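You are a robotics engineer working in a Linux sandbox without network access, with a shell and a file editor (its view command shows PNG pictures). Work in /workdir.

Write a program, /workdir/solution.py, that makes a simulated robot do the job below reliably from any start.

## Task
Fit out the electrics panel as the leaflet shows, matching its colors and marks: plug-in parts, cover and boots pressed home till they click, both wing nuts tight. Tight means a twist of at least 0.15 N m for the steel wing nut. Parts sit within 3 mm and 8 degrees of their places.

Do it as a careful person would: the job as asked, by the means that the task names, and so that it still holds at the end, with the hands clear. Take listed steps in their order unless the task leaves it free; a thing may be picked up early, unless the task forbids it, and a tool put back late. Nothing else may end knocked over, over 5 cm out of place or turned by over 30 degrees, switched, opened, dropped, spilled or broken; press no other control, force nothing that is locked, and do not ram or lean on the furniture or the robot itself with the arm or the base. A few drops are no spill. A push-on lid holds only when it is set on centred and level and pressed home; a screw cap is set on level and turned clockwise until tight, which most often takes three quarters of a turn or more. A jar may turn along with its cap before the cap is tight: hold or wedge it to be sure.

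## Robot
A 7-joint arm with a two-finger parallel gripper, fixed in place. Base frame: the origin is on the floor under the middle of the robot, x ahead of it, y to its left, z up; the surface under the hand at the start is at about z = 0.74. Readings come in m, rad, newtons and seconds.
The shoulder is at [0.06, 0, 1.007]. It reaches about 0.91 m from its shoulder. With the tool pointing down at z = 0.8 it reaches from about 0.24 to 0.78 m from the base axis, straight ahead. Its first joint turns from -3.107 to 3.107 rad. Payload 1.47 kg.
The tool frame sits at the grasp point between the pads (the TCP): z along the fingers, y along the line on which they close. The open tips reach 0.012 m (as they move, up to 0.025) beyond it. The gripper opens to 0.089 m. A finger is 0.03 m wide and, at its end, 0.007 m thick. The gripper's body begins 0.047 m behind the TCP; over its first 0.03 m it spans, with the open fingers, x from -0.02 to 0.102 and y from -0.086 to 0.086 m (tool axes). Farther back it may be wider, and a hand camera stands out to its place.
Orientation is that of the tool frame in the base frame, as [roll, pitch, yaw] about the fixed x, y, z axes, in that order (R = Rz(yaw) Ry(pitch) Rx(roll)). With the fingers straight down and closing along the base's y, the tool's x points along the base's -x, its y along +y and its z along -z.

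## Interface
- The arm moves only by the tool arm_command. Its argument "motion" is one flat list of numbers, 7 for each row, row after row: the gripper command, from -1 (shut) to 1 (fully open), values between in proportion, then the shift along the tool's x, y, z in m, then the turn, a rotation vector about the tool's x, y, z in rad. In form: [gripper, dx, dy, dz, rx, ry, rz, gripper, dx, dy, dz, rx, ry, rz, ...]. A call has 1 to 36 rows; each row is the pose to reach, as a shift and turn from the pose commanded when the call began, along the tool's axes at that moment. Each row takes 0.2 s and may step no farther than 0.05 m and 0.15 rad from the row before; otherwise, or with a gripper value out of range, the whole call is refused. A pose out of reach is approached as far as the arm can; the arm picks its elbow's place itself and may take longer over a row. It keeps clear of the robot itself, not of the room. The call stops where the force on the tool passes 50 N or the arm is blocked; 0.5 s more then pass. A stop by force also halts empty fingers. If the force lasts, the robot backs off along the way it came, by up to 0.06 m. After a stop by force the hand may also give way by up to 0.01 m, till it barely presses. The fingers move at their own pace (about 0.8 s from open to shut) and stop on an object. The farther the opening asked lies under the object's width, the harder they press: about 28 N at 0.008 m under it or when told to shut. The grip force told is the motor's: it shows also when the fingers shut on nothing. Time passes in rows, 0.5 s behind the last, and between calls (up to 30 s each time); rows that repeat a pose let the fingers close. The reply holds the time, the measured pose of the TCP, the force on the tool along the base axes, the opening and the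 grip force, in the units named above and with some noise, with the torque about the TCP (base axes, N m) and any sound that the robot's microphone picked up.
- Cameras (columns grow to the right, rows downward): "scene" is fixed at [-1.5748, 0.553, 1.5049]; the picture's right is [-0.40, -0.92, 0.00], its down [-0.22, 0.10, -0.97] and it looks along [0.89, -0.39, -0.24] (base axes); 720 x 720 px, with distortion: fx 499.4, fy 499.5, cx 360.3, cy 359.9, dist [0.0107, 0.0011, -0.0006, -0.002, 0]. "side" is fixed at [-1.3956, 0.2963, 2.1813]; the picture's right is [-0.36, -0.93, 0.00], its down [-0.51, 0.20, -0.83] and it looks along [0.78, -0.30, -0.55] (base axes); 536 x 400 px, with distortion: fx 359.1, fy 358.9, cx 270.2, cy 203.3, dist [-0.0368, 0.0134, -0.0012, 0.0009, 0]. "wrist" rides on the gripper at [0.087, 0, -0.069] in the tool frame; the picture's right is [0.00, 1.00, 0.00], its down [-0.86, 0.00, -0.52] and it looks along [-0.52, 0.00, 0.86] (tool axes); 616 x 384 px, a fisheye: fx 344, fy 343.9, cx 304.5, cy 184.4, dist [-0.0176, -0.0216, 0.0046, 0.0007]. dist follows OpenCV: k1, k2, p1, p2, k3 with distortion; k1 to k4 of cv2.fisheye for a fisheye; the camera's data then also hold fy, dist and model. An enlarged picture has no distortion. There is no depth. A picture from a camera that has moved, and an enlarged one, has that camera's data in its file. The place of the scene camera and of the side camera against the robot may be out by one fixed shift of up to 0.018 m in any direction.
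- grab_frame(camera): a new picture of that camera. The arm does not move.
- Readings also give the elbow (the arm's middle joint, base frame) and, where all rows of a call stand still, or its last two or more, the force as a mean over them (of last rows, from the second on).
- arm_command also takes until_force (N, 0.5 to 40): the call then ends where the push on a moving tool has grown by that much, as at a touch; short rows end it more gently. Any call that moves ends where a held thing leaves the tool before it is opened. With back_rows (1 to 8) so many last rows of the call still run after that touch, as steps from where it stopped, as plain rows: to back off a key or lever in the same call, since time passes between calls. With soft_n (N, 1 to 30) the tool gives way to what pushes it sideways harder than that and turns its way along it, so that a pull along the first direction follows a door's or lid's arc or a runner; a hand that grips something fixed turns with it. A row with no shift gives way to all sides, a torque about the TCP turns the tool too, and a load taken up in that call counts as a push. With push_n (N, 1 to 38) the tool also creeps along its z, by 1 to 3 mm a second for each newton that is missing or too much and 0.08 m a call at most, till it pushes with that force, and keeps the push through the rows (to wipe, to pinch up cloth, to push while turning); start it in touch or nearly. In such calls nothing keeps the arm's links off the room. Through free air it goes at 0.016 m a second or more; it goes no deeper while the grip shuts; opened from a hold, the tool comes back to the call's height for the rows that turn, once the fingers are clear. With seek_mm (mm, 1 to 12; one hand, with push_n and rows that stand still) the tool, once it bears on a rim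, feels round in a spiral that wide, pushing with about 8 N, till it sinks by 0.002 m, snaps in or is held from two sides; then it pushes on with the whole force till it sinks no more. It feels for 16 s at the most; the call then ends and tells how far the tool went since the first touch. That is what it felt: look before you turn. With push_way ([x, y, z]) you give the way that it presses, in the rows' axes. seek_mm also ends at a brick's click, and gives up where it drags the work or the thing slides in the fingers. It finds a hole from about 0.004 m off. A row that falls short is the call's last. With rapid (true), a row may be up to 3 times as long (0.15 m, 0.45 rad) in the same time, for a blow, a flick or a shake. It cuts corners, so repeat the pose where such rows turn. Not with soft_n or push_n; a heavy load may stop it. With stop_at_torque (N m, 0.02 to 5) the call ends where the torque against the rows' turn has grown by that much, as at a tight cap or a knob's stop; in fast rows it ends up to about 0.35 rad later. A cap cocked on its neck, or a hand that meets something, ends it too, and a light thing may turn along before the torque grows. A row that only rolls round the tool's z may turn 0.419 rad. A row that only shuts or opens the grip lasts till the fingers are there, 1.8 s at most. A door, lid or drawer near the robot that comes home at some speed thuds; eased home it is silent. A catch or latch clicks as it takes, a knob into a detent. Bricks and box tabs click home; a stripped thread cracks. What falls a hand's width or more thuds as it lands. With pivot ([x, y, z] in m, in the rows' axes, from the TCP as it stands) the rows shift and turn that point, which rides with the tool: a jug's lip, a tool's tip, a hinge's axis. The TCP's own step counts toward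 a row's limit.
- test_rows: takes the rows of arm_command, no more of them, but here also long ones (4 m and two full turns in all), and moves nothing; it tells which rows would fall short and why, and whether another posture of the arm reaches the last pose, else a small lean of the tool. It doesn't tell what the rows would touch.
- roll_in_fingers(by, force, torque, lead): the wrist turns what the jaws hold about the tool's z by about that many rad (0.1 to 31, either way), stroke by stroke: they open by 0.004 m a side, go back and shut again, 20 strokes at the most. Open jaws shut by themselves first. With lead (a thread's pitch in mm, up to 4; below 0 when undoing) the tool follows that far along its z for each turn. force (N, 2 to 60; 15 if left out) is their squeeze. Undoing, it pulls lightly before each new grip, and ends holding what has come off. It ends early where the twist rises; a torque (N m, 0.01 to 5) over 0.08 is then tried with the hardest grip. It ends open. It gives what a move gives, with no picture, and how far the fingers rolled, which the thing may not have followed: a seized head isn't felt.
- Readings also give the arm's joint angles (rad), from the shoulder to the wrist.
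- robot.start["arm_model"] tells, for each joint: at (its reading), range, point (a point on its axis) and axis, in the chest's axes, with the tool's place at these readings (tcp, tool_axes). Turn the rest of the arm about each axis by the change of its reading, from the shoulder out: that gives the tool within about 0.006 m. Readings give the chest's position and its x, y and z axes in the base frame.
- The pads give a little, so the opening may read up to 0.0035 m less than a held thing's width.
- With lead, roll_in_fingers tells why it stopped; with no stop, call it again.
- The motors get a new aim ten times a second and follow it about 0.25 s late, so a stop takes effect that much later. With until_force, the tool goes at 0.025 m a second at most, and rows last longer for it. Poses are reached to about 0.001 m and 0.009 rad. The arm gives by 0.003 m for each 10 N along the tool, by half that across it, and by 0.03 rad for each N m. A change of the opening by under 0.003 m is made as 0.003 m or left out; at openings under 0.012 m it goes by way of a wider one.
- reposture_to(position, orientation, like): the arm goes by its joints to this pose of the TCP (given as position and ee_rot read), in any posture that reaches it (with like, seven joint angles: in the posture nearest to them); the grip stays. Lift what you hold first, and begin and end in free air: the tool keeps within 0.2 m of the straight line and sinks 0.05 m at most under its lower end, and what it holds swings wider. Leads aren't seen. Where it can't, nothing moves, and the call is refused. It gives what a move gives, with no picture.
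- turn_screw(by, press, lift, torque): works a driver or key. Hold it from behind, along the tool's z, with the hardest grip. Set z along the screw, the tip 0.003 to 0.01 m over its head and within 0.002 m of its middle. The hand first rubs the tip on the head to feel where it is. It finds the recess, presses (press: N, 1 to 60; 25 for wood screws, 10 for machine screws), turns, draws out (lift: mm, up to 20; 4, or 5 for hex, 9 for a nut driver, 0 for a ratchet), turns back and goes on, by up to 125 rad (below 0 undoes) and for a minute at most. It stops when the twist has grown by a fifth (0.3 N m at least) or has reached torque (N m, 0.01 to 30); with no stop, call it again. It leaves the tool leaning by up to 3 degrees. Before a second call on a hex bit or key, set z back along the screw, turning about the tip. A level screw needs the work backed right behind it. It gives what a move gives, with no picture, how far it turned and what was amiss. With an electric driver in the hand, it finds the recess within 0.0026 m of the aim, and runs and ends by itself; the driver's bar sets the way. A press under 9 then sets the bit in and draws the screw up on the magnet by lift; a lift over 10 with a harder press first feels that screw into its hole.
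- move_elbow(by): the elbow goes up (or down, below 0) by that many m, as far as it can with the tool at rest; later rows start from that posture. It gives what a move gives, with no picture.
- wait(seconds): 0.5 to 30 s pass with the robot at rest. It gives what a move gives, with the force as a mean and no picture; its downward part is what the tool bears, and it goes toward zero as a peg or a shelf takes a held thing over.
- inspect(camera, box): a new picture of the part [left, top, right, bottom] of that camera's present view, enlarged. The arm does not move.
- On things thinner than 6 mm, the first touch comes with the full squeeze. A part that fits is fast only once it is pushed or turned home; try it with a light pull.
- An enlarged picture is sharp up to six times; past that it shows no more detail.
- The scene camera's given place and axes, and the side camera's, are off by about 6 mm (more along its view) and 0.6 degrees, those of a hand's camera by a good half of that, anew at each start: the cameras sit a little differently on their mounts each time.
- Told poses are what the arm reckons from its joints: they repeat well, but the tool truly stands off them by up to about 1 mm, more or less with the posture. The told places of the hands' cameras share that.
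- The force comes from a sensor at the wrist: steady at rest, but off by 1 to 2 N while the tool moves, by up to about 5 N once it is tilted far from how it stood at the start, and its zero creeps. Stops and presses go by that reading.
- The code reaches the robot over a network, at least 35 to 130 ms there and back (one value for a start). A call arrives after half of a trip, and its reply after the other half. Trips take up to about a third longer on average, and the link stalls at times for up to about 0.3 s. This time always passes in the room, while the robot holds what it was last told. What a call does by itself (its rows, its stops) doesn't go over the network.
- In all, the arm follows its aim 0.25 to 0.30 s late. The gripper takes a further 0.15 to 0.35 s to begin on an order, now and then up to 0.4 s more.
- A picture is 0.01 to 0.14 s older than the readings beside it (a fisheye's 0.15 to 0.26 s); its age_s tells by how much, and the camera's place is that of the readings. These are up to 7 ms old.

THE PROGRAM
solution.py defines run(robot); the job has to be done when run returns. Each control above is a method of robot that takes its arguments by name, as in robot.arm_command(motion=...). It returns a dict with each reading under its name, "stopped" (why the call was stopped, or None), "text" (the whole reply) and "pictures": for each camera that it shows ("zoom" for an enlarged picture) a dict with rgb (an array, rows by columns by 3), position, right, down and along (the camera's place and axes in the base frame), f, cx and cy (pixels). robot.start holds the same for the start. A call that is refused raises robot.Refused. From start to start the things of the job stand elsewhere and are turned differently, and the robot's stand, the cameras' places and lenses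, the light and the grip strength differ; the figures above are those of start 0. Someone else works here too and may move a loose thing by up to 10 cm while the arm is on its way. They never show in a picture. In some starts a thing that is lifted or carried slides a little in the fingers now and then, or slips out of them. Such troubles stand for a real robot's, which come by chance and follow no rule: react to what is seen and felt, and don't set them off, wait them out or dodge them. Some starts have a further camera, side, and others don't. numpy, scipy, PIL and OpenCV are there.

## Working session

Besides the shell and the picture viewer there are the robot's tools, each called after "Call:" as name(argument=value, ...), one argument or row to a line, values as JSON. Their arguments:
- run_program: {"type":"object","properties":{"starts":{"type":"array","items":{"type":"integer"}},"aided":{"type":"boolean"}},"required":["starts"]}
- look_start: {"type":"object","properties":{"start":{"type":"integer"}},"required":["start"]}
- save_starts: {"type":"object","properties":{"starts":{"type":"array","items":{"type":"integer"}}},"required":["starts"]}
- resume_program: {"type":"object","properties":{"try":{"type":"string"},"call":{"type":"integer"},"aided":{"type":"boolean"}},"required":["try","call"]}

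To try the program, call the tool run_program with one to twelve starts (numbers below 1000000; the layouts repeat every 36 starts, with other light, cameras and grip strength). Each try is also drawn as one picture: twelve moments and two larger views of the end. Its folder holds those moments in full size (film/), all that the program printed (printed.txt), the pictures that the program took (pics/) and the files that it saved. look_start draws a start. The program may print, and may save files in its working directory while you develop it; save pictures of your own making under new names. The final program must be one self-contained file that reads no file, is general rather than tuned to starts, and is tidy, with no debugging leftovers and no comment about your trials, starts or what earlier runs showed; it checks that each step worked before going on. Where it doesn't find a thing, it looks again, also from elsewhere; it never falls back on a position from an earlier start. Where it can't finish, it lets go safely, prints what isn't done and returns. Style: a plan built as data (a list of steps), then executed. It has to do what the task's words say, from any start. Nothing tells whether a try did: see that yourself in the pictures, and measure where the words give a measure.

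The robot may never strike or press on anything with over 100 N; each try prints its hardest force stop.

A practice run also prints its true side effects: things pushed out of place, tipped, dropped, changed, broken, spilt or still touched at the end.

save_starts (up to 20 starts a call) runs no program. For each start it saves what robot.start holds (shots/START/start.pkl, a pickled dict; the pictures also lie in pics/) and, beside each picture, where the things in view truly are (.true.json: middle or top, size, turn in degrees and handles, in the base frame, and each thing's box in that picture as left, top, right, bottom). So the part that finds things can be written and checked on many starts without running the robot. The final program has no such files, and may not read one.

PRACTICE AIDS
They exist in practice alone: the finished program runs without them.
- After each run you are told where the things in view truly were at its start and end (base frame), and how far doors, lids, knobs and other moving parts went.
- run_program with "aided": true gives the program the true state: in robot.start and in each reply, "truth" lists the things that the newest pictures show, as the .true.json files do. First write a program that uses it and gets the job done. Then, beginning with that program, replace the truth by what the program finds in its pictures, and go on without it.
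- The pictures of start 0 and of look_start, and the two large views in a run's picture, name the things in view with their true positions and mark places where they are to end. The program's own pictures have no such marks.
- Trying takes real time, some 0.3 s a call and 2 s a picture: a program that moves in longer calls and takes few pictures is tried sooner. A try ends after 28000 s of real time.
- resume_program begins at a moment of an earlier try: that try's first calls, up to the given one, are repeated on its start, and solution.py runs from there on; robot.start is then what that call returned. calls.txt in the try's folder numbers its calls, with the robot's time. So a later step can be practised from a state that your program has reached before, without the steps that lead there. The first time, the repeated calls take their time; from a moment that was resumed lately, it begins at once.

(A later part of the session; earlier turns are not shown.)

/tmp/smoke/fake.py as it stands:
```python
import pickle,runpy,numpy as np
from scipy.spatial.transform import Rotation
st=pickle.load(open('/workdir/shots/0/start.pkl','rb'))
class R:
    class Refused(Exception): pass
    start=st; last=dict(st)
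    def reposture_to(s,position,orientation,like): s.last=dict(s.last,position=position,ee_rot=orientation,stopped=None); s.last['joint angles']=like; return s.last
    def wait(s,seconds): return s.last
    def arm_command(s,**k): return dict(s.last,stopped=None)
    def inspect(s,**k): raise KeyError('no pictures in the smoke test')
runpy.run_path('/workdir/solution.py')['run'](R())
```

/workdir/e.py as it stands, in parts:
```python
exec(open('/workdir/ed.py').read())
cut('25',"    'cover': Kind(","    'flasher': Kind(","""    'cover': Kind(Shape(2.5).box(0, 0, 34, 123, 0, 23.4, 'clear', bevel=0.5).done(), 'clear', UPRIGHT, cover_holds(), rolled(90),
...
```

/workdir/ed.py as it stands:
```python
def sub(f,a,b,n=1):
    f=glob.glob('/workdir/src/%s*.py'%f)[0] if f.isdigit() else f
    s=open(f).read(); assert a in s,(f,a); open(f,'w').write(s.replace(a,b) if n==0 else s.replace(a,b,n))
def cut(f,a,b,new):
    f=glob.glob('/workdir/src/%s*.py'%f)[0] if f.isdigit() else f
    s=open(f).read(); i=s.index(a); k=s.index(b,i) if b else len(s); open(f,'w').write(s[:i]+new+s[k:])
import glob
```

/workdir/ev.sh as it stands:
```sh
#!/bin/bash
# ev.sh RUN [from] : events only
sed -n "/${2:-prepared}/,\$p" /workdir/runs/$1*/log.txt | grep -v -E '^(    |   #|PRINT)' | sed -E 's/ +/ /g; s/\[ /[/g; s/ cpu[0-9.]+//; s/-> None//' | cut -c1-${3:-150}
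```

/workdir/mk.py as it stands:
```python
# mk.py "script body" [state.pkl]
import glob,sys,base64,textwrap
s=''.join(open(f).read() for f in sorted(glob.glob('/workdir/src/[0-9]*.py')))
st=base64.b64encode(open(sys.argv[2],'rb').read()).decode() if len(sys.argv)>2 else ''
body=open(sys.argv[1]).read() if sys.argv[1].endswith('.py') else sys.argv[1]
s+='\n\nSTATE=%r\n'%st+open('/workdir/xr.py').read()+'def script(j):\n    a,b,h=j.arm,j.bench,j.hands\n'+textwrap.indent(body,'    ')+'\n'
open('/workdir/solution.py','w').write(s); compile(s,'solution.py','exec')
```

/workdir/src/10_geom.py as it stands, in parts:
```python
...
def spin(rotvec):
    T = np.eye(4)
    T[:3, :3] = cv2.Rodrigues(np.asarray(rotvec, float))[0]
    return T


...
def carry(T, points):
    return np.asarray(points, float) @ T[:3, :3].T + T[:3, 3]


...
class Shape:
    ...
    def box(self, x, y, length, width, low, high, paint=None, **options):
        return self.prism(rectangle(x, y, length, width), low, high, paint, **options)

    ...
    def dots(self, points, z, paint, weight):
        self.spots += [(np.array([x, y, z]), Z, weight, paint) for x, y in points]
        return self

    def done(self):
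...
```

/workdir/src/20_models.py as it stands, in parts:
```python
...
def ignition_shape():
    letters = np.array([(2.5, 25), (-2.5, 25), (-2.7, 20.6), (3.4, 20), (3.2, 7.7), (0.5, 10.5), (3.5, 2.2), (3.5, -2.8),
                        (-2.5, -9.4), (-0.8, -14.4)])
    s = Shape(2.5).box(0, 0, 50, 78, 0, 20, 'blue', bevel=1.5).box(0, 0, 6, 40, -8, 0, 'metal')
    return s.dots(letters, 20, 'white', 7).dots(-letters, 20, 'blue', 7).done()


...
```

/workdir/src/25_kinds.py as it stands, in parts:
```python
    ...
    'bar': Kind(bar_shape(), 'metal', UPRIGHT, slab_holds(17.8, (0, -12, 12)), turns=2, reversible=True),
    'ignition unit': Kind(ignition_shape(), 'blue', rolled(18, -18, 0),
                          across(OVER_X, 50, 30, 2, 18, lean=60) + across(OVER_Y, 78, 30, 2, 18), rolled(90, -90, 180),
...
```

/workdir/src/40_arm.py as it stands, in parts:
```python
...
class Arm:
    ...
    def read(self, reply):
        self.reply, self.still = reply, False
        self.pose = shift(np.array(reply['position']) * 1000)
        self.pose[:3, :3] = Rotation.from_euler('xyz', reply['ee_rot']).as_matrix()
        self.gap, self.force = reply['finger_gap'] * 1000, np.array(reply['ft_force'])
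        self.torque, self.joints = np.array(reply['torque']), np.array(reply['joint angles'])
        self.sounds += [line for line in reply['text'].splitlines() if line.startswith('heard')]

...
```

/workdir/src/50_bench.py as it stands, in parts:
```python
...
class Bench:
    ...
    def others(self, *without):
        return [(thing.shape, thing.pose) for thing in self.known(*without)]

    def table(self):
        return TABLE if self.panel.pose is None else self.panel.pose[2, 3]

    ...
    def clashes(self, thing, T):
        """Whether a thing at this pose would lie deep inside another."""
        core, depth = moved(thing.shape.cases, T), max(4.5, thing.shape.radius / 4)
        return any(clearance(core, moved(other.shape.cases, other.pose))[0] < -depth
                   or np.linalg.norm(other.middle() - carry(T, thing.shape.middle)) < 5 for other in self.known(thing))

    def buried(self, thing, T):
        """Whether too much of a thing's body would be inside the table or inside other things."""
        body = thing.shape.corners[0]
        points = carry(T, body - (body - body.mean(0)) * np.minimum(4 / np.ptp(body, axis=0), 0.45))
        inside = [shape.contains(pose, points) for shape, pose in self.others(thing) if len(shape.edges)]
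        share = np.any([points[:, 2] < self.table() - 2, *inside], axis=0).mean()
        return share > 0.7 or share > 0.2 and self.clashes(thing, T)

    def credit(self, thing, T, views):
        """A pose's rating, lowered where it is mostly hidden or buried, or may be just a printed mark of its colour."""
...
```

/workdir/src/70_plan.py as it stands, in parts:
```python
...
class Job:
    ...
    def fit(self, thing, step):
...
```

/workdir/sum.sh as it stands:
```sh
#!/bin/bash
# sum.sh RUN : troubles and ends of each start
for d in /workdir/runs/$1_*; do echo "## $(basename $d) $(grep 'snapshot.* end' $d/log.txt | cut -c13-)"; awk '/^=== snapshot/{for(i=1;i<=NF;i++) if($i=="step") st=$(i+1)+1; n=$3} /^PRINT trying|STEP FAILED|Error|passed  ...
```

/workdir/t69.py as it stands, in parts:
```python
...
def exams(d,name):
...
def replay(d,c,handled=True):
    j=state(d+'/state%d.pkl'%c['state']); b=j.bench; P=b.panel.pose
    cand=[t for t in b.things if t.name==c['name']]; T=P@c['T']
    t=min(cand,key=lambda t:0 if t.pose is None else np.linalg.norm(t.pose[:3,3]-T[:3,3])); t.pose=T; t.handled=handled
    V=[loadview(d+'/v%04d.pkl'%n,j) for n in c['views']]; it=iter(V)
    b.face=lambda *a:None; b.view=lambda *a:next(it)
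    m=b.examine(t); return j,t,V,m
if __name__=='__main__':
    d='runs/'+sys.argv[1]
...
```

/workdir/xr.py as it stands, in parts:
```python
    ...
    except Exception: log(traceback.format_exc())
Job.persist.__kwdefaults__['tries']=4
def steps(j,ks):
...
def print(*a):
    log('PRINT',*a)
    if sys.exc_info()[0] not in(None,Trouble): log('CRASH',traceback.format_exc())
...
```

```bash
cd /workdir; python3 - <<'E'
exec(open('/workdir/ed.py').read())
sub('10',"(np.array([x, y, z]), Z, weight, paint)","(np.array([x, y, z]), np.sign(z) * Z, weight, paint)")
sub('20',"box(0, 0, 6, 40, -8, 0, 'metal')","box(0, 0, 6, 39.5, -8, 0, 'metal')")
sub('20',"    return s.dots(letters, 20, 'white', 7).dots(-letters, 20, 'blue', 7).done()",
"    s.dots(itertools.product((-1.5, 1.5), np.linspace(-16, 16, 9)), -8, 'metal', 12)\n    return s.dots(letters, 20, 'white', 7).dots(-letters, 20, 'blue', 7).done()")
sub('50','''        return share > 0.7 or share > 0.2 and self.clashes(thing, T)''',
'''        sunk = carry(T, thing.shape.hull)[:, 2].min() < self.table() - 6.5
        return sunk or share > 0.7 or share > 0.2 and self.clashes(thing, T)''')
E
cat > t74.py <<'E'
exec(open('t69.py').read().split("if __name__")[0])
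for d in sorted(glob.glob('runs/05[1-3]*')):
  for c in exams(d,'ignition'):
    if c['merit']<0.4: continue
    j,t,V,m=replay(d,c,'053' in d); b=j.bench
    T=t.pose@t.kind.aliases[0]; alt=max(b.credit(t,fit(t.shape,P,V,(3,3,3,8,8,8),(3,2,1.4,1,.6,.4),b.others(t)),V) for P in (T,T@spin(np.pi*Z)))
    print(d[5:],'%.2f > %.2f alt %.2f'%(c['merit'],m,alt),'up %.2f'%t.pose[2,2],c['line'].split('tilt')[-1][:4] if 'tilt' in c['line'] else '',flush=True)
E
python3 t74.py 2>&1 | paste - - 
```

```text
051_start145 0.59 > 0.59 alt 0.41 up 0.95 	051_start146 0.73 > 0.73 alt 0.43 up 1.00 0 cp
051_start147 0.78 > 0.78 alt 0.47 up 1.00 	051_start148 0.70 > 0.70 alt 0.53 up 0.93 
051_start150 0.72 > 0.72 alt 0.45 up 1.00 	051_start151 0.80 > 0.80 alt 0.45 up 1.00 0 cp
051_start155 0.80 > 0.80 alt 0.50 up 1.00 0 cp	051_start165 0.76 > 0.76 alt 0.48 up 1.00 
051_start172 0.82 > 0.82 alt 0.54 up 1.00 	052_start152 0.78 > 0.78 alt 0.48 up 1.00 
052_start153 0.79 > 0.79 alt 0.48 up 1.00 	052_start154 0.78 > 0.78 alt 0.47 up 1.00 
052_start158 0.80 > 0.80 alt 0.46 up 1.00 	052_start158 0.61 > 0.61 alt 0.40 up 0.95 
052_start159 0.71 > 0.71 alt 0.46 up 1.00 	052_start160 0.66 > 0.66 alt 0.51 up 1.00 
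052_start162 0.65 > 0.65 alt 0.39 up 1.00 	052_start163 0.76 > 0.76 alt 0.47 up 1.00 0 cp
052_start164 0.78 > 0.78 alt 0.47 up 1.00 	053_start166 0.84 > 0.84 alt 0.46 up 1.00 
053_start166 0.80 > 0.78 alt 0.27 up -1.00 	053_start166 0.71 > 0.70 alt 0.45 up -0.00 
053_start171 0.82 > 0.82 alt 0.48 up 1.00 0 cp	053_start171 0.46 > 0.47 alt 0.30 up 0.66 47 c
053_start171 0.74 > 0.71 alt 0.60 up 0.00 90 c	053_start171 0.75 > 0.80 alt 0.69 up -1.00 180 
053_start171 0.56 > 0.63 alt 0.49 up -1.00 	053_start175 0.76 > 0.76 alt 0.50 up 1.00 
053_start175 0.71 > 0.71 alt 0.48 up 0.95 	053_start176 0.78 > 0.78 alt 0.45 up 1.00 
053_start176 0.55 > 0.55 alt 0.39 up 0.95 	053_start177 0.71 > 0.71 alt 0.46 up 1.00 
053_start177 0.61 > 0.68 alt 0.24 up -1.00 	053_start177 0.67 > 0.67 alt 0.57 up 1.00 
053_start177 0.64 > 0.66 alt 0.60 up -1.00 	053_start178 0.79 > 0.79 alt 0.47 up 1.00 0 cp
053_start178 0.74 > 0.76 alt 0.28 up -1.00 180 	053_start178 0.55 > 0.59 alt 0.51 up -1.00 180 
053_start178 0.48 > 0.54 alt 0.41 up -1.00 	053_start179 0.76 > 0.75 alt 0.42 up 1.00 
053_start179 0.64 > 0.64 alt 0.43 up 0.96 	053_start179 0.69 > 0.67 alt 0.57 up -0.00 
053_start179 0.64 > 0.64 alt 0.22 up -1.00 	053_start179 0.68 > 0.69 alt 0.61 up -1.00 
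053_start183 0.81 > 0.81 alt 0.50 up 1.00 	053_start183 0.60 > 0.68 alt 0.60 up -0.96 
053_start183 0.65 > 0.72 alt 0.54 up -1.00 	053_start183 0.77 > 0.81 alt 0.61 up -1.00 
```

```bash
cd /workdir; sed -i "s/Job.persist.__kwdefaults__\['tries'\]=4/Job.persist.__kwdefaults__['tries']=6/" xr.py; python3 mk.py "whole(j)"; cd /tmp/smoke; rm -f log.txt; python3 fake.py; grep Error log.txt | sort | uniq -c
```

```text
      6     def inspect(s,**k): raise KeyError('no pictures in the smoke test')
      6 KeyError: 'no pictures in the smoke test'
```

Call:
run_program(
  starts=[202,207,211,212,213,214,215,219,188],
  aided=true,
)

```text
start 202: the program ran to its end; ended at 2073 s after 1358 calls; force stops 0; side effects: none; picture: runs/054_start202/film.png
truly, at the start (base frame, m): battery pad middle [0.455, 0.603, 0.758], turned -100.0 degrees; small battery middle [0.45, 0.398, 0.786], turned -32.0 degrees; hold-down bar middle [0.444, 0.538, 0.758], turned -100.0 degrees; steel wing nut middle [0.29, 0.419, 0.746], turned 140.0 degrees; red terminal boot middle [0.27, 0.259, 0.747], turned 1.0 degrees; steel wing nut middle [0.324, 0.288, 0.746], turned -65.0 degrees; black terminal boot middle [0.601, 0.223, 0.747], turned 95.0 degrees; beige fuse middle [0.506, 0.166, 0.749], turned 105.0 degrees; red fuse middle [0.459, -0.144, 0.743], turned -108.0 degrees; blue fuse middle [0.268, -0.169, 0.743], turned 45.0 degrees; yellow fuse middle [0.299, -0.264, 0.743], turned -126.0 degrees; white fuse middle [0.385, -0.186, 0.743], turned 139.0 degrees; green fuse middle [0.475, -0.195, 0.743], turned 78.0 degrees; relay middle [0.636, -0.009, 0.754], turned 55.0 degrees; relay middle [0.602, 0.143, 0.754], turned 78.0 degrees; relay middle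 [0.38, -0.307, 0.754], turned -98.0 degrees
truly, at the end (base frame, m): battery pad middle [0.47, 0.263, 0.749], turned 91.0 degrees; small battery middle [0.469, 0.262, 0.798], turned -90.0 degrees; hold-down bar middle [0.471, 0.262, 0.84], turned -90.0 degrees; steel wing nut middle [0.54, 0.262, 0.851], turned -15.0 degrees; red terminal boot middle [0.507, 0.243, 0.844], turned 84.0 degrees; steel wing nut middle [0.4, 0.262, 0.851], turned -23.0 degrees; black terminal boot middle [0.431, 0.242, 0.844], turned 97.0 degrees; beige fuse middle [0.409, 0.098, 0.769], turned -91.0 degrees; red fuse middle [0.408, 0.136, 0.769], turned -91.0 degrees; blue fuse middle [0.409, 0.079, 0.769], turned 89.0 degrees; yellow fuse middle [0.408, 0.117, 0.769], turned -90.0 degrees; white fuse middle [0.409, 0.06, 0.769], turned 90.0 degrees; green fuse middle [0.408, 0.155, 0.769], turned -91.0 degrees; relay middle [0.464, 0.088, 0.773], turned -90.0 degrees; relay middle [0.464, 0.133, 0.773], turned -90.0 degrees; relay middle [0.464, 0.178, 0.773], turned -90.0 degrees

start 207: the program ran to its end; ended at 2201 s after 1506 calls; force stops 0; side effects: none; picture: runs/054_start207/film.png
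truly, at the start (base frame, m): battery pad middle [0.115, 0.689, 0.758], turned -33.0 degrees; small battery middle [0.262, 0.561, 0.786], turned 140.0 degrees; hold-down bar middle [0.17, 0.652, 0.758], turned -33.0 degrees; steel wing nut middle [0.185, 0.434, 0.746], turned 66.0 degrees; red terminal boot middle [0.106, 0.472, 0.747], turned -54.0 degrees; steel wing nut middle [0.274, 0.281, 0.746], turned -42.0 degrees; black terminal boot middle [0.155, 0.466, 0.747], turned 40.0 degrees; beige fuse middle [0.687, -0.043, 0.743], turned -145.0 degrees; red fuse middle [0.601, -0.08, 0.743], turned 48.0 degrees; blue fuse middle [0.365, 0.381, 0.749], turned 99.0 degrees; white fuse middle [0.451, 0.209, 0.747], turned -135.0 degrees; green fuse middle [0.713, 0.114, 0.743], turned 69.0 degrees; relay middle [0.402, 0.173, 0.754], turned -5.0 degrees; relay middle [0.799, 0.144, 0.754], turned -85.0 degrees; relay middle [0.597, 0.122, 0.754], turned -69.0 degrees; flasher middle [0.663, 0.087, 0.755], turned 35.0 degrees
truly, at the end (base frame, m): battery pad middle [0.36, 0.448, 0.749], turned 135.0 degrees; small battery middle [0.359, 0.447, 0.798], turned -45.0 degrees; hold-down bar middle [0.359, 0.447, 0.84], turned -45.0 degrees; steel wing nut middle [0.31, 0.397, 0.851], turned 178.0 degrees; red terminal boot middle [0.399, 0.46, 0.844], turned 56.0 degrees; steel wing nut middle [0.409, 0.496, 0.851], turned -165.0 degrees; black terminal boot middle [0.345, 0.406, 0.844], turned 165.0 degrees; beige fuse middle [0.432, 0.288, 0.769], turned 134.0 degrees; red fuse middle [0.405, 0.314, 0.769], turned 134.0 degrees; yellow fuse middle [0.418, 0.301, 0.769], turned 136.0 degrees; green fuse middle [0.391, 0.328, 0.769], turned 135.0 degrees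; relay middle [0.446, 0.351, 0.773], turned -45.0 degrees; relay middle [0.414, 0.383, 0.774], turned -45.0 degrees; relay middle [0.478, 0.319, 0.773], turned -45.0 degrees; flasher middle [0.51, 0.288, 0.776], turned -45.0 degrees; ignition unit middle [0.509, 0.379, 0.772], turned -45.0 degrees

start 211: the program ran to its end; ended at 2162 s after 1505 calls; force stops 0; side effects: none; picture: runs/054_start211/film.png
truly, at the start (base frame, m): battery pad middle [0.535, 0.392, 0.758], turned -106.0 degrees; small battery middle [0.32, 0.039, 0.786], turned 20.0 degrees; hold-down bar middle [0.517, 0.329, 0.758], turned -106.0 degrees; steel wing nut middle [0.573, 0.204, 0.746], turned 28.0 degrees; red terminal boot middle [0.429, 0.258, 0.747], turned -98.0 degrees; steel wing nut middle [0.466, 0.495, 0.746], turned -105.0 degrees; black terminal boot middle [0.343, 0.213, 0.747], turned 36.0 degrees; beige fuse middle [0.626, -0.267, 0.743], turned 11.0 degrees; red fuse middle [0.346, -0.185, 0.743], turned 123.0 degrees; blue fuse middle [0.574, -0.045, 0.747], turned 0.0 degrees; yellow fuse middle [0.538, -0.441, 0.743], turned 175.0 degrees; white fuse middle [0.314, -0.063, 0.743], turned 132.0 degrees; green fuse middle [0.406, -0.168, 0.749], turned 138.0 degrees; relay middle [0.291, -0.186, 0.754], turned 48.0 degrees; relay middle [0.617, -0.133, 0.754], turned 114.0 degrees; relay middle [0.405, -0.281, 0.754], turned -156.0 degrees
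truly, at the end (base frame, m): battery pad middle [0.469, 0.062, 0.749], turned 90.0 degrees; small battery middle [0.469, 0.062, 0.798], turned -90.0 degrees; hold-down bar middle [0.47, 0.062, 0.84], turned -90.0 degrees; steel wing nut middle [0.54, 0.062, 0.851], turned -30.0 degrees; red terminal boot middle [0.507, 0.043, 0.844], turned -69.0 degrees; steel wing nut middle [0.4, 0.062, 0.851], turned -46.0 degrees; black terminal boot middle [0.431, 0.043, 0.844], turned 110.0 degrees; beige fuse middle [0.409, -0.102, 0.769], turned -90.0 degrees; red fuse middle [0.409, -0.064, 0.769], turned -91.0 degrees; blue fuse middle [0.408, -0.121, 0.769], turned 90.0 degrees; yellow fuse middle [0.409, -0.083, 0.769], turned -91.0 degrees; green fuse middle [0.408, -0.045, 0.769], turned -89.0 degrees; relay middle [0.464, -0.022, 0.773], turned -90.0 degrees; relay middle [0.464, -0.067, 0.773], turned -90.0 degrees; relay middle [0.464, -0.112, 0.773], turned -90.0 degrees; flasher middle [0.464, -0.157, 0.776], turned -90.0 degrees

start 212: the program ran to its end; ended at 2304 s after 1601 calls; force stops 0; side effects: none; picture: runs/054_start212/film.png
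truly, at the start (base frame, m): battery pad middle [0.216, 0.478, 0.758], turned -29.0 degrees; small battery middle [0.091, 0.654, 0.786], turned 142.0 degrees; hold-down bar middle [0.274, 0.446, 0.758], turned -29.0 degrees; steel wing nut middle [0.087, 0.423, 0.746], turned -119.0 degrees; red terminal boot middle [0.065, 0.551, 0.747], turned 80.0 degrees; steel wing nut middle [0.213, 0.296, 0.746], turned 38.0 degrees; black terminal boot middle [0.115, 0.482, 0.747], turned 105.0 degrees; red fuse middle [0.768, 0.08, 0.743], turned 126.0 degrees; yellow fuse middle [0.722, -0.113, 0.743], turned 125.0 degrees; white fuse middle [0.626, 0.32, 0.743], turned 124.0 degrees; green fuse middle [0.531, -0.086, 0.743], turned -100.0 degrees; relay middle [0.55, 0.402, 0.754], turned -16.0 degrees; relay middle [0.697, 0.25, 0.754], turned -115.0 degrees; relay middle [0.363, 0.148, 0.754], turned -140.0 degrees; flasher middle [0.4, 0.09, 0.755], turned 19.0 degrees; ignition unit middle [0.847, 0.002, 0.754], turned 37.0 degrees
truly, at the end (base frame, m): battery pad middle [0.394, 0.341, 0.749], turned -44.0 degrees; small battery middle [0.395, 0.341, 0.798], turned -45.0 degrees; hold-down bar middle [0.395, 0.341, 0.84], turned -44.0 degrees; steel wing nut middle [0.345, 0.291, 0.851], turned -19.0 degrees; red terminal boot middle [0.435, 0.354, 0.844], turned 123.0 degrees; steel wing nut middle [0.444, 0.39, 0.851], turned 16.0 degrees; black terminal boot middle [0.382, 0.3, 0.844], turned 163.0 degrees; beige fuse middle [0.467, 0.182, 0.769], turned 135.0 degrees; red fuse middle [0.44, 0.208, 0.769], turned 135.0 degrees; blue fuse middle [0.48, 0.168, 0.769], turned -45.0 degrees; yellow fuse middle [0.454, 0.195, 0.769], turned 135.0 degrees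; white fuse middle [0.494, 0.155, 0.769], turned 135.0 degrees; green fuse middle [0.427, 0.222, 0.769], turned 135.0 degrees; relay middle [0.482, 0.245, 0.773], turned -45.0 degrees; relay middle [0.45, 0.277, 0.773], turned -45.0 degrees; relay middle [0.513, 0.213, 0.773], turned -45.0 degrees

start 213: the program ran to its end; ended at 1716 s after 1146 calls; force stops 2, the hardest at 50 N; side effects: none; picture: runs/054_start213/film.png
truly, at the start (base frame, m): battery pad middle [0.172, 0.717, 0.758], turned -59.0 degrees; small battery middle [0.247, 0.553, 0.786], turned -5.0 degrees; hold-down bar middle [0.207, 0.661, 0.758], turned -59.0 degrees; steel wing nut middle [0.09, 0.512, 0.746], turned 1.0 degrees; red terminal boot middle [0.193, 0.318, 0.747], turned -121.0 degrees; steel wing nut middle [0.3, 0.217, 0.746], turned 49.0 degrees; black terminal boot middle [0.162, 0.427, 0.747], turned 73.0 degrees; beige fuse middle [0.593, 0.01, 0.743], turned -136.0 degrees; red fuse middle [0.315, 0.124, 0.743], turned -50.0 degrees; blue fuse middle [0.562, 0.056, 0.743], turned -103.0 degrees; yellow fuse middle [0.24, 0.25, 0.743], turned -75.0 degrees; white fuse middle [0.361, 0.176, 0.743], turned -17.0 degrees; green fuse middle [0.614, -0.029, 0.743], turned 84.0 degrees; relay middle [0.532, 0.116, 0.754], turned -166.0 degrees; relay middle [0.641, 0.085, 0.754], turned 92.0 degrees; relay middle [0.59, 0.294, 0.754], turned 160.0 degrees
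truly, at the end (base frame, m): battery pad middle [0.323, 0.411, 0.749], turned -45.0 degrees; small battery middle [0.323, 0.412, 0.798], turned -45.0 degrees; hold-down bar middle [0.324, 0.412, 0.84], turned -45.0 degrees; steel wing nut middle [0.008, 0.521, 0.746], turned 3.0 degrees; red terminal boot middle [0.193, 0.318, 0.747], turned -121.0 degrees; steel wing nut middle [0.373, 0.461, 0.853], turned -163.0 degrees; black terminal boot middle [0.162, 0.427, 0.747], turned 73.0 degrees; red fuse middle [0.369, 0.279, 0.769], turned -45.0 degrees; yellow fuse middle [0.383, 0.266, 0.769], turned -45.0 degrees; green fuse middle [0.356, 0.293, 0.769], turned -45.0 degrees; relay middle [0.443, 0.284, 0.773], turned -45.0 degrees; relay middle [0.411, 0.316, 0.773], turned -45.0 degrees; relay middle [0.379, 0.348, 0.773], turned -45.0 degrees; flasher middle [0.474, 0.252, 0.776], turned -47.0 degrees; ignition unit middle [0.474, 0.344, 0.772], turned -45.0 degrees; fuse cover middle [0.389, 0.258, 0.77], turned -45.0 degrees

start 214: the program ran to its end; ended at 1968 s after 1333 calls; force stops 0; side effects: none; picture: runs/054_start214/film.png
truly, at the start (base frame, m): battery pad middle [0.169, 0.731, 0.758], turned -57.0 degrees; small battery middle [0.174, 0.475, 0.786], turned 160.0 degrees; hold-down bar middle [0.205, 0.676, 0.758], turned -57.0 degrees; steel wing nut middle [0.179, 0.326, 0.746], turned 7.0 degrees; red terminal boot middle [0.273, 0.529, 0.747], turned 98.0 degrees; steel wing nut middle [0.452, 0.497, 0.746], turned 68.0 degrees; black terminal boot middle [0.001, 0.7, 0.747], turned 160.0 degrees; beige fuse middle [0.473, 0.401, 0.749], turned 78.0 degrees; red fuse middle [0.609, 0.366, 0.743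], turned 156.0 degrees; blue fuse middle [0.501, 0.097, 0.743], turned -99.0 degrees; yellow fuse middle [0.655, 0.174, 0.743], turned 171.0 degrees; white fuse middle [0.601, -0.065, 0.743], turned -75.0 degrees; green fuse middle [0.53, 0.162, 0.743], turned -113.0 degrees; relay middle [0.39, 0.142, 0.754], turned -48.0 degrees; relay middle [0.739, 0.362, 0.754], turned 1.0 degrees; relay middle [0.575, 0.098, 0.754], turned 64.0 degrees
truly, at the end (base frame, m): battery pad middle [0.325, 0.411, 0.749], turned 136.0 degrees; small battery middle [0.325, 0.412, 0.798], turned -45.0 degrees; hold-down bar middle [0.324, 0.412, 0.84], turned -45.0 degrees; steel wing nut middle [0.274, 0.362, 0.851], turned -3.0 degrees; red terminal boot middle [0.365, 0.425, 0.844], turned -157.0 degrees; steel wing nut middle [0.373, 0.461, 0.851], turned 15.0 degrees; black terminal boot middle [0.312, 0.371, 0.844], turned -62.0 degrees; beige fuse middle [0.396, 0.252, 0.769], turned 135.0 degrees; red fuse middle [0.369, 0.279, 0.769], turned 136.0 degrees; blue fuse middle [0.409, 0.239, 0.769], turned 134.0 degrees; yellow fuse middle [0.383, 0.266, 0.769], turned 136.0 degrees; white fuse middle [0.423, 0.225, 0.769], turned 135.0 degrees; green fuse middle [0.356, 0.293, 0.769], turned -46.0 degrees; relay middle [0.411, 0.316, 0.773], turned -45.0 degrees; relay middle [0.379, 0.348, 0.773], turned -45.0 degrees; relay middle [0.443, 0.284, 0.773], turned -45.0 degrees

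start 215: the program ran to its end; ended at 2628 s after 1663 calls; force stops 1, the hardest at 50 N; side effects: none; picture: runs/054_start215/film.png
truly, at the start (base frame, m): battery pad middle [0.507, 0.317, 0.758], turned -79.0 degrees; small battery middle [0.52, 0.158, 0.786], turned -94.0 degrees; hold-down bar middle [0.519, 0.252, 0.758], turned -79.0 degrees; steel wing nut middle [0.346, 0.205, 0.746], turned 104.0 degrees; red terminal boot middle [0.307, 0.011, 0.747], turned -75.0 degrees; steel wing nut middle [0.42, 0.192, 0.746], turned 8.0 degrees; black terminal boot middle [0.334, -0.065, 0.747], turned -7.0 degrees; beige fuse middle [0.607, -0.267, 0.743], turned -123.0 degrees; red fuse middle [0.611, -0.323, 0.743], turned -135.0 degrees; blue fuse middle [0.558, -0.387, 0.743], turned 130.0 degrees; yellow fuse middle [0.291, -0.09, 0.743], turned 19.0 degrees; white fuse middle [0.502, -0.411, 0.743], turned -135.0 degrees; green fuse middle [0.302, -0.158, 0.743], turned -65.0 degrees; relay middle [0.685, -0.358, 0.754], turned -1.0 degrees; relay middle [0.387, -0.593, 0.754], turned -138.0 degrees; relay middle [0.381, -0.473, 0.754], turned 2.0 degrees
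truly, at the end (base frame, m): battery pad middle [0.47, 0.011, 0.749], turned -90.0 degrees; small battery middle [0.47, 0.012, 0.798], turned -90.0 degrees; hold-down bar middle [0.469, 0.012, 0.84], turned 90.0 degrees; steel wing nut middle [0.54, 0.012, 0.851], turned -30.0 degrees; red terminal boot middle [0.508, -0.007, 0.844], turned -63.0 degrees; steel wing nut middle [0.4, 0.012, 0.851], turned -46.0 degrees; black terminal boot middle [0.432, -0.007, 0.844], turned 52.0 degrees; beige fuse middle [0.409, -0.152, 0.769], turned -91.0 degrees; red fuse middle [0.408, -0.114, 0.769], turned 89.0 degrees; blue fuse middle [0.408, -0.171, 0.769], turned -91.0 degrees; yellow fuse middle [0.409, -0.133, 0.769], turned -91.0 degrees; white fuse middle [0.408, -0.19, 0.769], turned 90.0 degrees; green fuse middle [0.409, -0.095, 0.769], turned -91.0 degrees; relay middle [0.464, -0.162, 0.773], turned -90.0 degrees; relay middle [0.464, -0.072, 0.773], turned -90.0 degrees; relay middle [0.464, -0.117, 0.773], turned -90.0 degrees

start 219: the program ran to its end; ended at 1946 s after 1351 calls; force stops 1, the hardest at 50 N; side effects: none; picture: runs/054_start219/film.png
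truly, at the start (base frame, m): battery pad middle [0.193, 0.697, 0.758], turned -53.0 degrees; small battery middle [0.334, 0.554, 0.786], turned 34.0 degrees; hold-down bar middle [0.232, 0.645, 0.758], turned -53.0 degrees; steel wing nut middle [0.076, 0.597, 0.746], turned -177.0 degrees; red terminal boot middle [0.289, 0.383, 0.747], turned -160.0 degrees; steel wing nut middle [0.506, 0.677, 0.746], turned -79.0 degrees; black terminal boot middle [0.509, 0.577, 0.747], turned -39.0 degrees; beige fuse middle [0.399, 0.287, 0.743], turned 55.0 degrees; blue fuse middle [0.655, 0.418, 0.743], turned 104.0 degrees; white fuse middle [0.459, 0.15, 0.743], turned -19.0 degrees; green fuse middle [0.662, -0.04, 0.743], turned 97.0 degrees; relay middle [0.654, 0.096, 0.754], turned -97.0 degrees; relay middle [0.354, 0.256, 0.754], turned -56.0 degrees; relay middle [0.752, 0.146, 0.754], turned -158.0 degrees; flasher middle [0.792, -0.004, 0.755], turned -43.0 degrees; ignition unit middle [0.729, -0.097, 0.754], turned 160.0 degrees
truly, at the end (base frame, m): battery pad middle [0.429, 0.447, 0.749], turned -45.0 degrees; small battery middle [0.431, 0.447, 0.798], turned -45.0 degrees; hold-down bar middle [0.43, 0.448, 0.84], turned 135.0 degrees; steel wing nut middle [0.479, 0.496, 0.851], turned 15.0 degrees; red terminal boot middle [0.471, 0.46, 0.844], turned 2.0 degrees; steel wing nut middle [0.38, 0.397, 0.851], turned -6.0 degrees; black terminal boot middle [0.418, 0.407, 0.844], turned 83.0 degrees; beige fuse middle [0.502, 0.288, 0.769], turned 134.0 degrees; red fuse middle [0.475, 0.314, 0.769], turned 135.0 degrees; blue fuse middle [0.516, 0.274, 0.769], turned 135.0 degrees; yellow fuse middle [0.489, 0.301, 0.769], turned 134.0 degrees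; white fuse middle [0.529, 0.261, 0.769], turned -45.0 degrees; green fuse middle [0.462, 0.328, 0.769], turned -46.0 degrees; relay middle [0.485, 0.383, 0.773], turned -45.0 degrees; relay middle [0.517, 0.351, 0.773], turned -45.0 degrees; relay middle [0.549, 0.32, 0.773], turned -45.0 degrees

start 188: the program ran to its end; ended at 2141 s after 1440 calls; force stops 1, the hardest at 50 N; side effects: none; picture: runs/054_start188/film.png
truly, at the start (base frame, m): battery pad middle [0.063, 0.714, 0.758], turned -42.0 degrees; small battery middle [0.219, 0.619, 0.786], turned 136.0 degrees; hold-down bar middle [0.112, 0.669, 0.758], turned -42.0 degrees; steel wing nut middle [0.074, 0.502, 0.746], turned -55.0 degrees; red terminal boot middle [0.166, 0.513, 0.747], turned -111.0 degrees; steel wing nut middle [0.342, 0.644, 0.746], turned -51.0 degrees; black terminal boot middle [0.353, 0.247, 0.747], turned 71.0 degrees; beige fuse middle [0.332, 0.483, 0.749], turned -38.0 degrees; red fuse middle [0.499, 0.498, 0.743], turned 164.0 degrees; blue fuse middle [0.596, 0.015, 0.743], turned -4.0 degrees; yellow fuse middle [0.286, 0.311, 0.743], turned 41.0 degrees; white fuse middle [0.272, 0.234, 0.743], turned -139.0 degrees; green fuse middle [0.612, 0.165, 0.743], turned 69.0 degrees; relay middle [0.214, 0.348, 0.754], turned -132.0 degrees; relay middle [0.497, 0.028, 0.754], turned -56.0 degrees; relay middle [0.339, 0.181, 0.754], turned 139.0 degrees
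truly, at the end (base frame, m): battery pad middle [0.324, 0.482, 0.749], turned -45.0 degrees; small battery middle [0.323, 0.482, 0.798], turned -45.0 degrees; hold-down bar middle [0.324, 0.483, 0.84], turned -45.0 degrees; steel wing nut middle [0.373, 0.532, 0.851], turned 15.0 degrees; red terminal boot middle [0.363, 0.496, 0.844], turned -31.0 degrees; steel wing nut middle [0.274, 0.433, 0.851], turned 8.0 degrees; black terminal boot middle [0.31, 0.442, 0.844], turned -169.0 degrees; red fuse middle [0.369, 0.35, 0.768], turned 135.0 degrees; yellow fuse middle [0.383, 0.336, 0.769], turned 136.0 degrees; green fuse middle [0.355, 0.363, 0.769], turned 135.0 degrees; relay middle [0.411, 0.387, 0.773], turned -45.0 degrees; relay middle [0.379, 0.419, 0.773], turned -45.0 degrees; relay middle [0.443, 0.355, 0.773], turned -45.0 degrees; flasher middle [0.474, 0.323, 0.776], turned -45.0 degrees; ignition unit middle [0.474, 0.414, 0.772], turned -44.0 degrees; fuse cover middle [0.389, 0.329, 0.77], turned -45.0 degrees
```

```bash
cd /workdir; ./sum.sh 054 | cut -c1-150
```

```text
## 054_start188  1432 end t 2141 real 2199 cpu 207 MB 398
  s3 #231 FORCE STOP heard: snap
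## 054_start202  1358 end t 2073 real 2125 cpu 187 MB 335
  s8 (from 498): the yellow fuse is not in the fingers
## 054_start207  1500 end t 2201 real 2275 cpu 223 MB 320
  s0 (from 52): the blue fuse is not in the fingers
  s1 (from 141): the ignition unit is not where it was
## 054_start211  1497 end t 2162 real 2236 cpu 210 MB 328
  s10 (from 720): the blue fuse is not where it was
  s12 (from 917): the cover is not home
  s12 (from 917): the cover is not home
## 054_start212  1596 end t 2304 real 2422 cpu 284 MB 336
  s10 (from 625): the rack is not where it was
  s11 (from 764): the rack is not where it was
  s11 (from 764): the white fuse is not home
  s11 (from 764): the white fuse is not home
## 054_start213  1139 end t 1716 real 1854 cpu 296 MB 330
  s2 (from 93): the relay is not where it was
  s16 #996 FORCE STOP  
  s17 (from 1042): the arm fell short (None)
  s17 (from 1042): the wing nut is not in the fingers
  s17 (from 1042): the wing nut is not in the fingers
  s17 #1105 FORCE STOP  
  s17 (from 1042): the wing nut is not in the fingers
  s17 (from 1042): the wing nut is not in the fingers
  s17 (from 1042): the wing nut is not in the fingers
  s17 (from 1042): STEP FAILED 17 wing nut it went wrong 6 times
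## 054_start214  1326 end t 1968 real 2005 cpu 164 MB 329
## 054_start215  1658 end t 2628 real 2644 cpu 380 MB 343
  s2 #140 FORCE STOP heard: snap
  s5 (from 234): the flasher is not where it was
  s6 (from 298): the green fuse does not go in
  s8 (from 584): the yellow fuse is not home
  s10 (from 814): the blue fuse does not go in
  s12 (from 1063): the cover is not home
  s12 (from 1063): the cover is nowhere to be seen
## 054_start219  1350 end t 1946 real 2033 cpu 180 MB 330
  s3 #180 FORCE STOP heard: snap
```

```bash
cd /workdir; ./ev.sh 054_start213 'after step 15 ' 170 | head -120; cat src/65_wrench.py
```

```text
=== snapshot 947 after step 15 bar t 1279 real 1351 cpu 144 MB 328
examine(wing nut) -> 0.67 p[-155. -16.6 6.3] r[90.2 -0.5 4.8] TRUE[0. 0.3 -1.4] tilt90
next_move(wing nut) -> move 2.5 w34 -> L70u p[-5.5 -34.4 51. ] r[-0. 0. 179.9]
take(wing nut)  pick L20d
 REFUSED reposture_to it found no way there; nothing moved [0.58 -0.27 -0.05 2.62 0.4 0.94 0.97] [0.26 0.62 -0.01 1.79 0.94 1.64 -2.53]
bring() -> p[-4.9 -34.8 51. ] r[-0. 0. 179.8] in-hand change p[0.2 -0. 0.2] r[0. -0. -0.] TRUE[-0.5 1.3 -0.3] tilt1
lower() -> 0.27
examine(wing nut) -> 0.56 p[-5. -34.3 51. ] r[-0.2 0.1 -179.4] TRUE[0.1 0.2 -0.4] tilt0
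next_move(wing nut) -> move 0.4 w3 -> L0 p[70. 95. 103.] r[0. 0. 180.]
take(wing nut)  pick L0
bring() -> p[70.3 94.8 103. ] r[0. 0. -30.1] in-hand change p[0. 0. 0.] r[0. 0. 0.] TRUE[0.4 1.1 -0.6] tilt0
lower() -> 8.38
start() -> True
=== snapshot 1042 after step 16 wing nut t 1442 real 1506 cpu 157 MB 328
examine(wing nut) -> 0.67 p[-87.4 338.2 7.6] r[90.2 -1.9 -44.6] TRUE[-0.3 -0.2 -1.4] tilt90
next_move(wing nut) -> move 2.6 w34 -> L70u p[-5.5 -34.4 51. ] r[-0. 0. 179.9]
take(wing nut)  pick L20d
bring TROUBLE the arm fell short (None)
recover() 
examine(wing nut) -> 0.60 p[-133.7 424. 7.8] r[90.2 14.2 -44.6] TRUE[-0.9 -0.1 -1.4] tilt90
next_move(wing nut) -> move 2.0 w33 -> L1 p[-5.5 -26. 57.5] r[90. 15. -0.1]
take TROUBLE the wing nut is not in the fingers
recover() 
examine(wing nut) -> 0.56 p[-143.1 421.6 7.8] r[90.2 -15.8 -35. ] TRUE[-0.4 0.1 -1.4] tilt90
next_move(wing nut) -> move 1.5 w33 -> L1 p[-5.6 19.4 57.5] r[90. -15. 0.]
take TROUBLE the wing nut is not in the fingers
recover() 
examine(wing nut) -> 0.73 p[-143.7 408.3 7.8] r[90.2 12.5 -55.5] TRUE[-0.4 -0.1 -1.3] tilt90
next_move(wing nut) -> move 2.4 w33 -> L8 R-7 p[-5.7 -70.8 57.5] r[90. -0. -0.1]
take TROUBLE the wing nut is not in the fingers
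recover() 
examine(wing nut) -> 0.61 p[-142.6 406.7 7.8] r[90.2 15.4 -53.4] TRUE[-1.6 0.3 -1.4] tilt90
next_move(wing nut) -> move 2.7 w33 -> L1 p[-5.6 19.4 57.5] r[90. 15. 0.]
take TROUBLE the wing nut is not in the fingers
recover() 
examine(wing nut) -> 0.61 p[-141.1 403.8 7.8] r[90.2 15.5 -49. ] TRUE[-1.3 0.3 -1.4] tilt90
next_move(wing nut) -> move 2.1 w33 -> L1 p[-5.5 -26. 57.5] r[90. 15. -0.1]
take TROUBLE the wing nut is not in the fingers
recover() 
STEP FAILED 17 wing nut it went wrong 6 times
recover() 
=== snapshot 1139 end t 1716 real 1854 cpu 296 MB 330


PITCH, THREAD, STROKE_END = 1 / (2 * np.pi), 5.0, 2.6
NUT_HOLD = frame(X, -Z, (0, 0, 11 + fingertip(2.9)))


class Wrench:
    """Turns a wing nut that the fingers hold by its wings."""

    def __init__(self, hands):
        self.hands, self.arm = hands, hands.arm

    def wound_back(self, poses, hold):
        """That pose of the nut at which the wrist has most room to go clockwise."""
        postures = [self.arm.chain.solve(T @ hold) for T in poses]
        return poses[np.argmin([np.inf if q is None else (q[6] + STROKE_END) % (2 * np.pi) for q in postures])]

    def grasp(self, nut):
        """Takes hold of a nut that is on its rod."""
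        arm, hands = self.arm, self.hands
        goal = self.wound_back(nut.kind.twins(nut.pose), NUT_HOLD) @ NUT_HOLD
        arm.grip(16)
        arm.travel(raised(goal, HOVER), hands.bench.obstacles())
        arm.line(raised(goal, 12))
        if arm.touch(goal, 6, step=4) > 2.5:
            raise Trouble('something is in the way of the fingers at the wing nut')
        arm.grip(0)
        hands.load, hands.width, hands.seating = nut, nut.kind.firm, inverse(NUT_HOLD)
        hands.feel()

    def room(self):
        """How far the wrist may still turn, after a new grip if it is near its end."""
        arm, hands = self.arm, self.hands
        if arm.joints[6] > STROKE_END - 0.8:
            axis = ((arm.aim + arm.pose) / 2 @ hands.seating)[:2, 3]
            arm.grip(46)
            arm.line(frame(arm.aim[:3, 0], -Z, np.r_[axis, (arm.aim @ hands.seating)[2, 3]] + NUT_HOLD[:3, 3]))
            hands.seating = inverse(NUT_HOLD)
            if not arm.twist(-np.pi, 0, 0.35, 0.4):
                raise Trouble('the open fingers have caught on something')
            arm.grip(0)
            hands.feel()
        return STROKE_END - arm.joints[6]

    def start(self):
        """Turns the nut that rests on its rod; tells whether a light pull shows that the thread has taken it."""
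        arm = self.arm
        start, angle = raised(arm.aim, -1.5), STROKE_END - arm.joints[6]
        for _ in range(2):
            arm.line(start)
            if not arm.twist(angle, PITCH * angle, 0.25, 0.25):
                raise Trouble('the wing nut binds on its rod')
            before = arm.pose[2, 3]
            arm.line(raised(arm.aim, 5), rest=3)
            self.hands.feel()
            if arm.pose[2, 3] - before < 0.8:
                arm.line(raised(arm.aim, -3.5))
                return True
            arm.twist(-angle, 0, 0.3, 0.25)
        return False

    def run_down(self, seat, spare):
        """Spins a nut that has just taken its thread down to a little above its seat."""
        arm, hands = self.arm, self.hands
        pose, angle = arm.aim @ hands.seating, (THREAD - spare) / PITCH
        hands.seating = inverse(arm.aim) @ raised(pose, seat[2, 3] + THREAD - pose[2, 3])
        while angle > 0.1:
            stroke = min(angle, self.room())
            if not arm.twist(stroke, PITCH * stroke, 0.26, 0.25):
                return
            angle -= stroke

    def tighten(self, torque):
        """Turns the nut slowly until, at rest, it bears this twist."""
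        arm = self.arm
        for _ in range(16):
            stroke = self.room()
            arm.rest()
            if arm.torque[2] < torque / 2 and arm.twist(stroke, PITCH * stroke, 0.07, torque / 2):
                continue
            for _ in range(8):
                arm.line(arm.aim @ spin(0.05 * Z), rest=2)
                if arm.torque[2] > torque:
                    return
        raise Trouble('the wing nut does not come tight')
```

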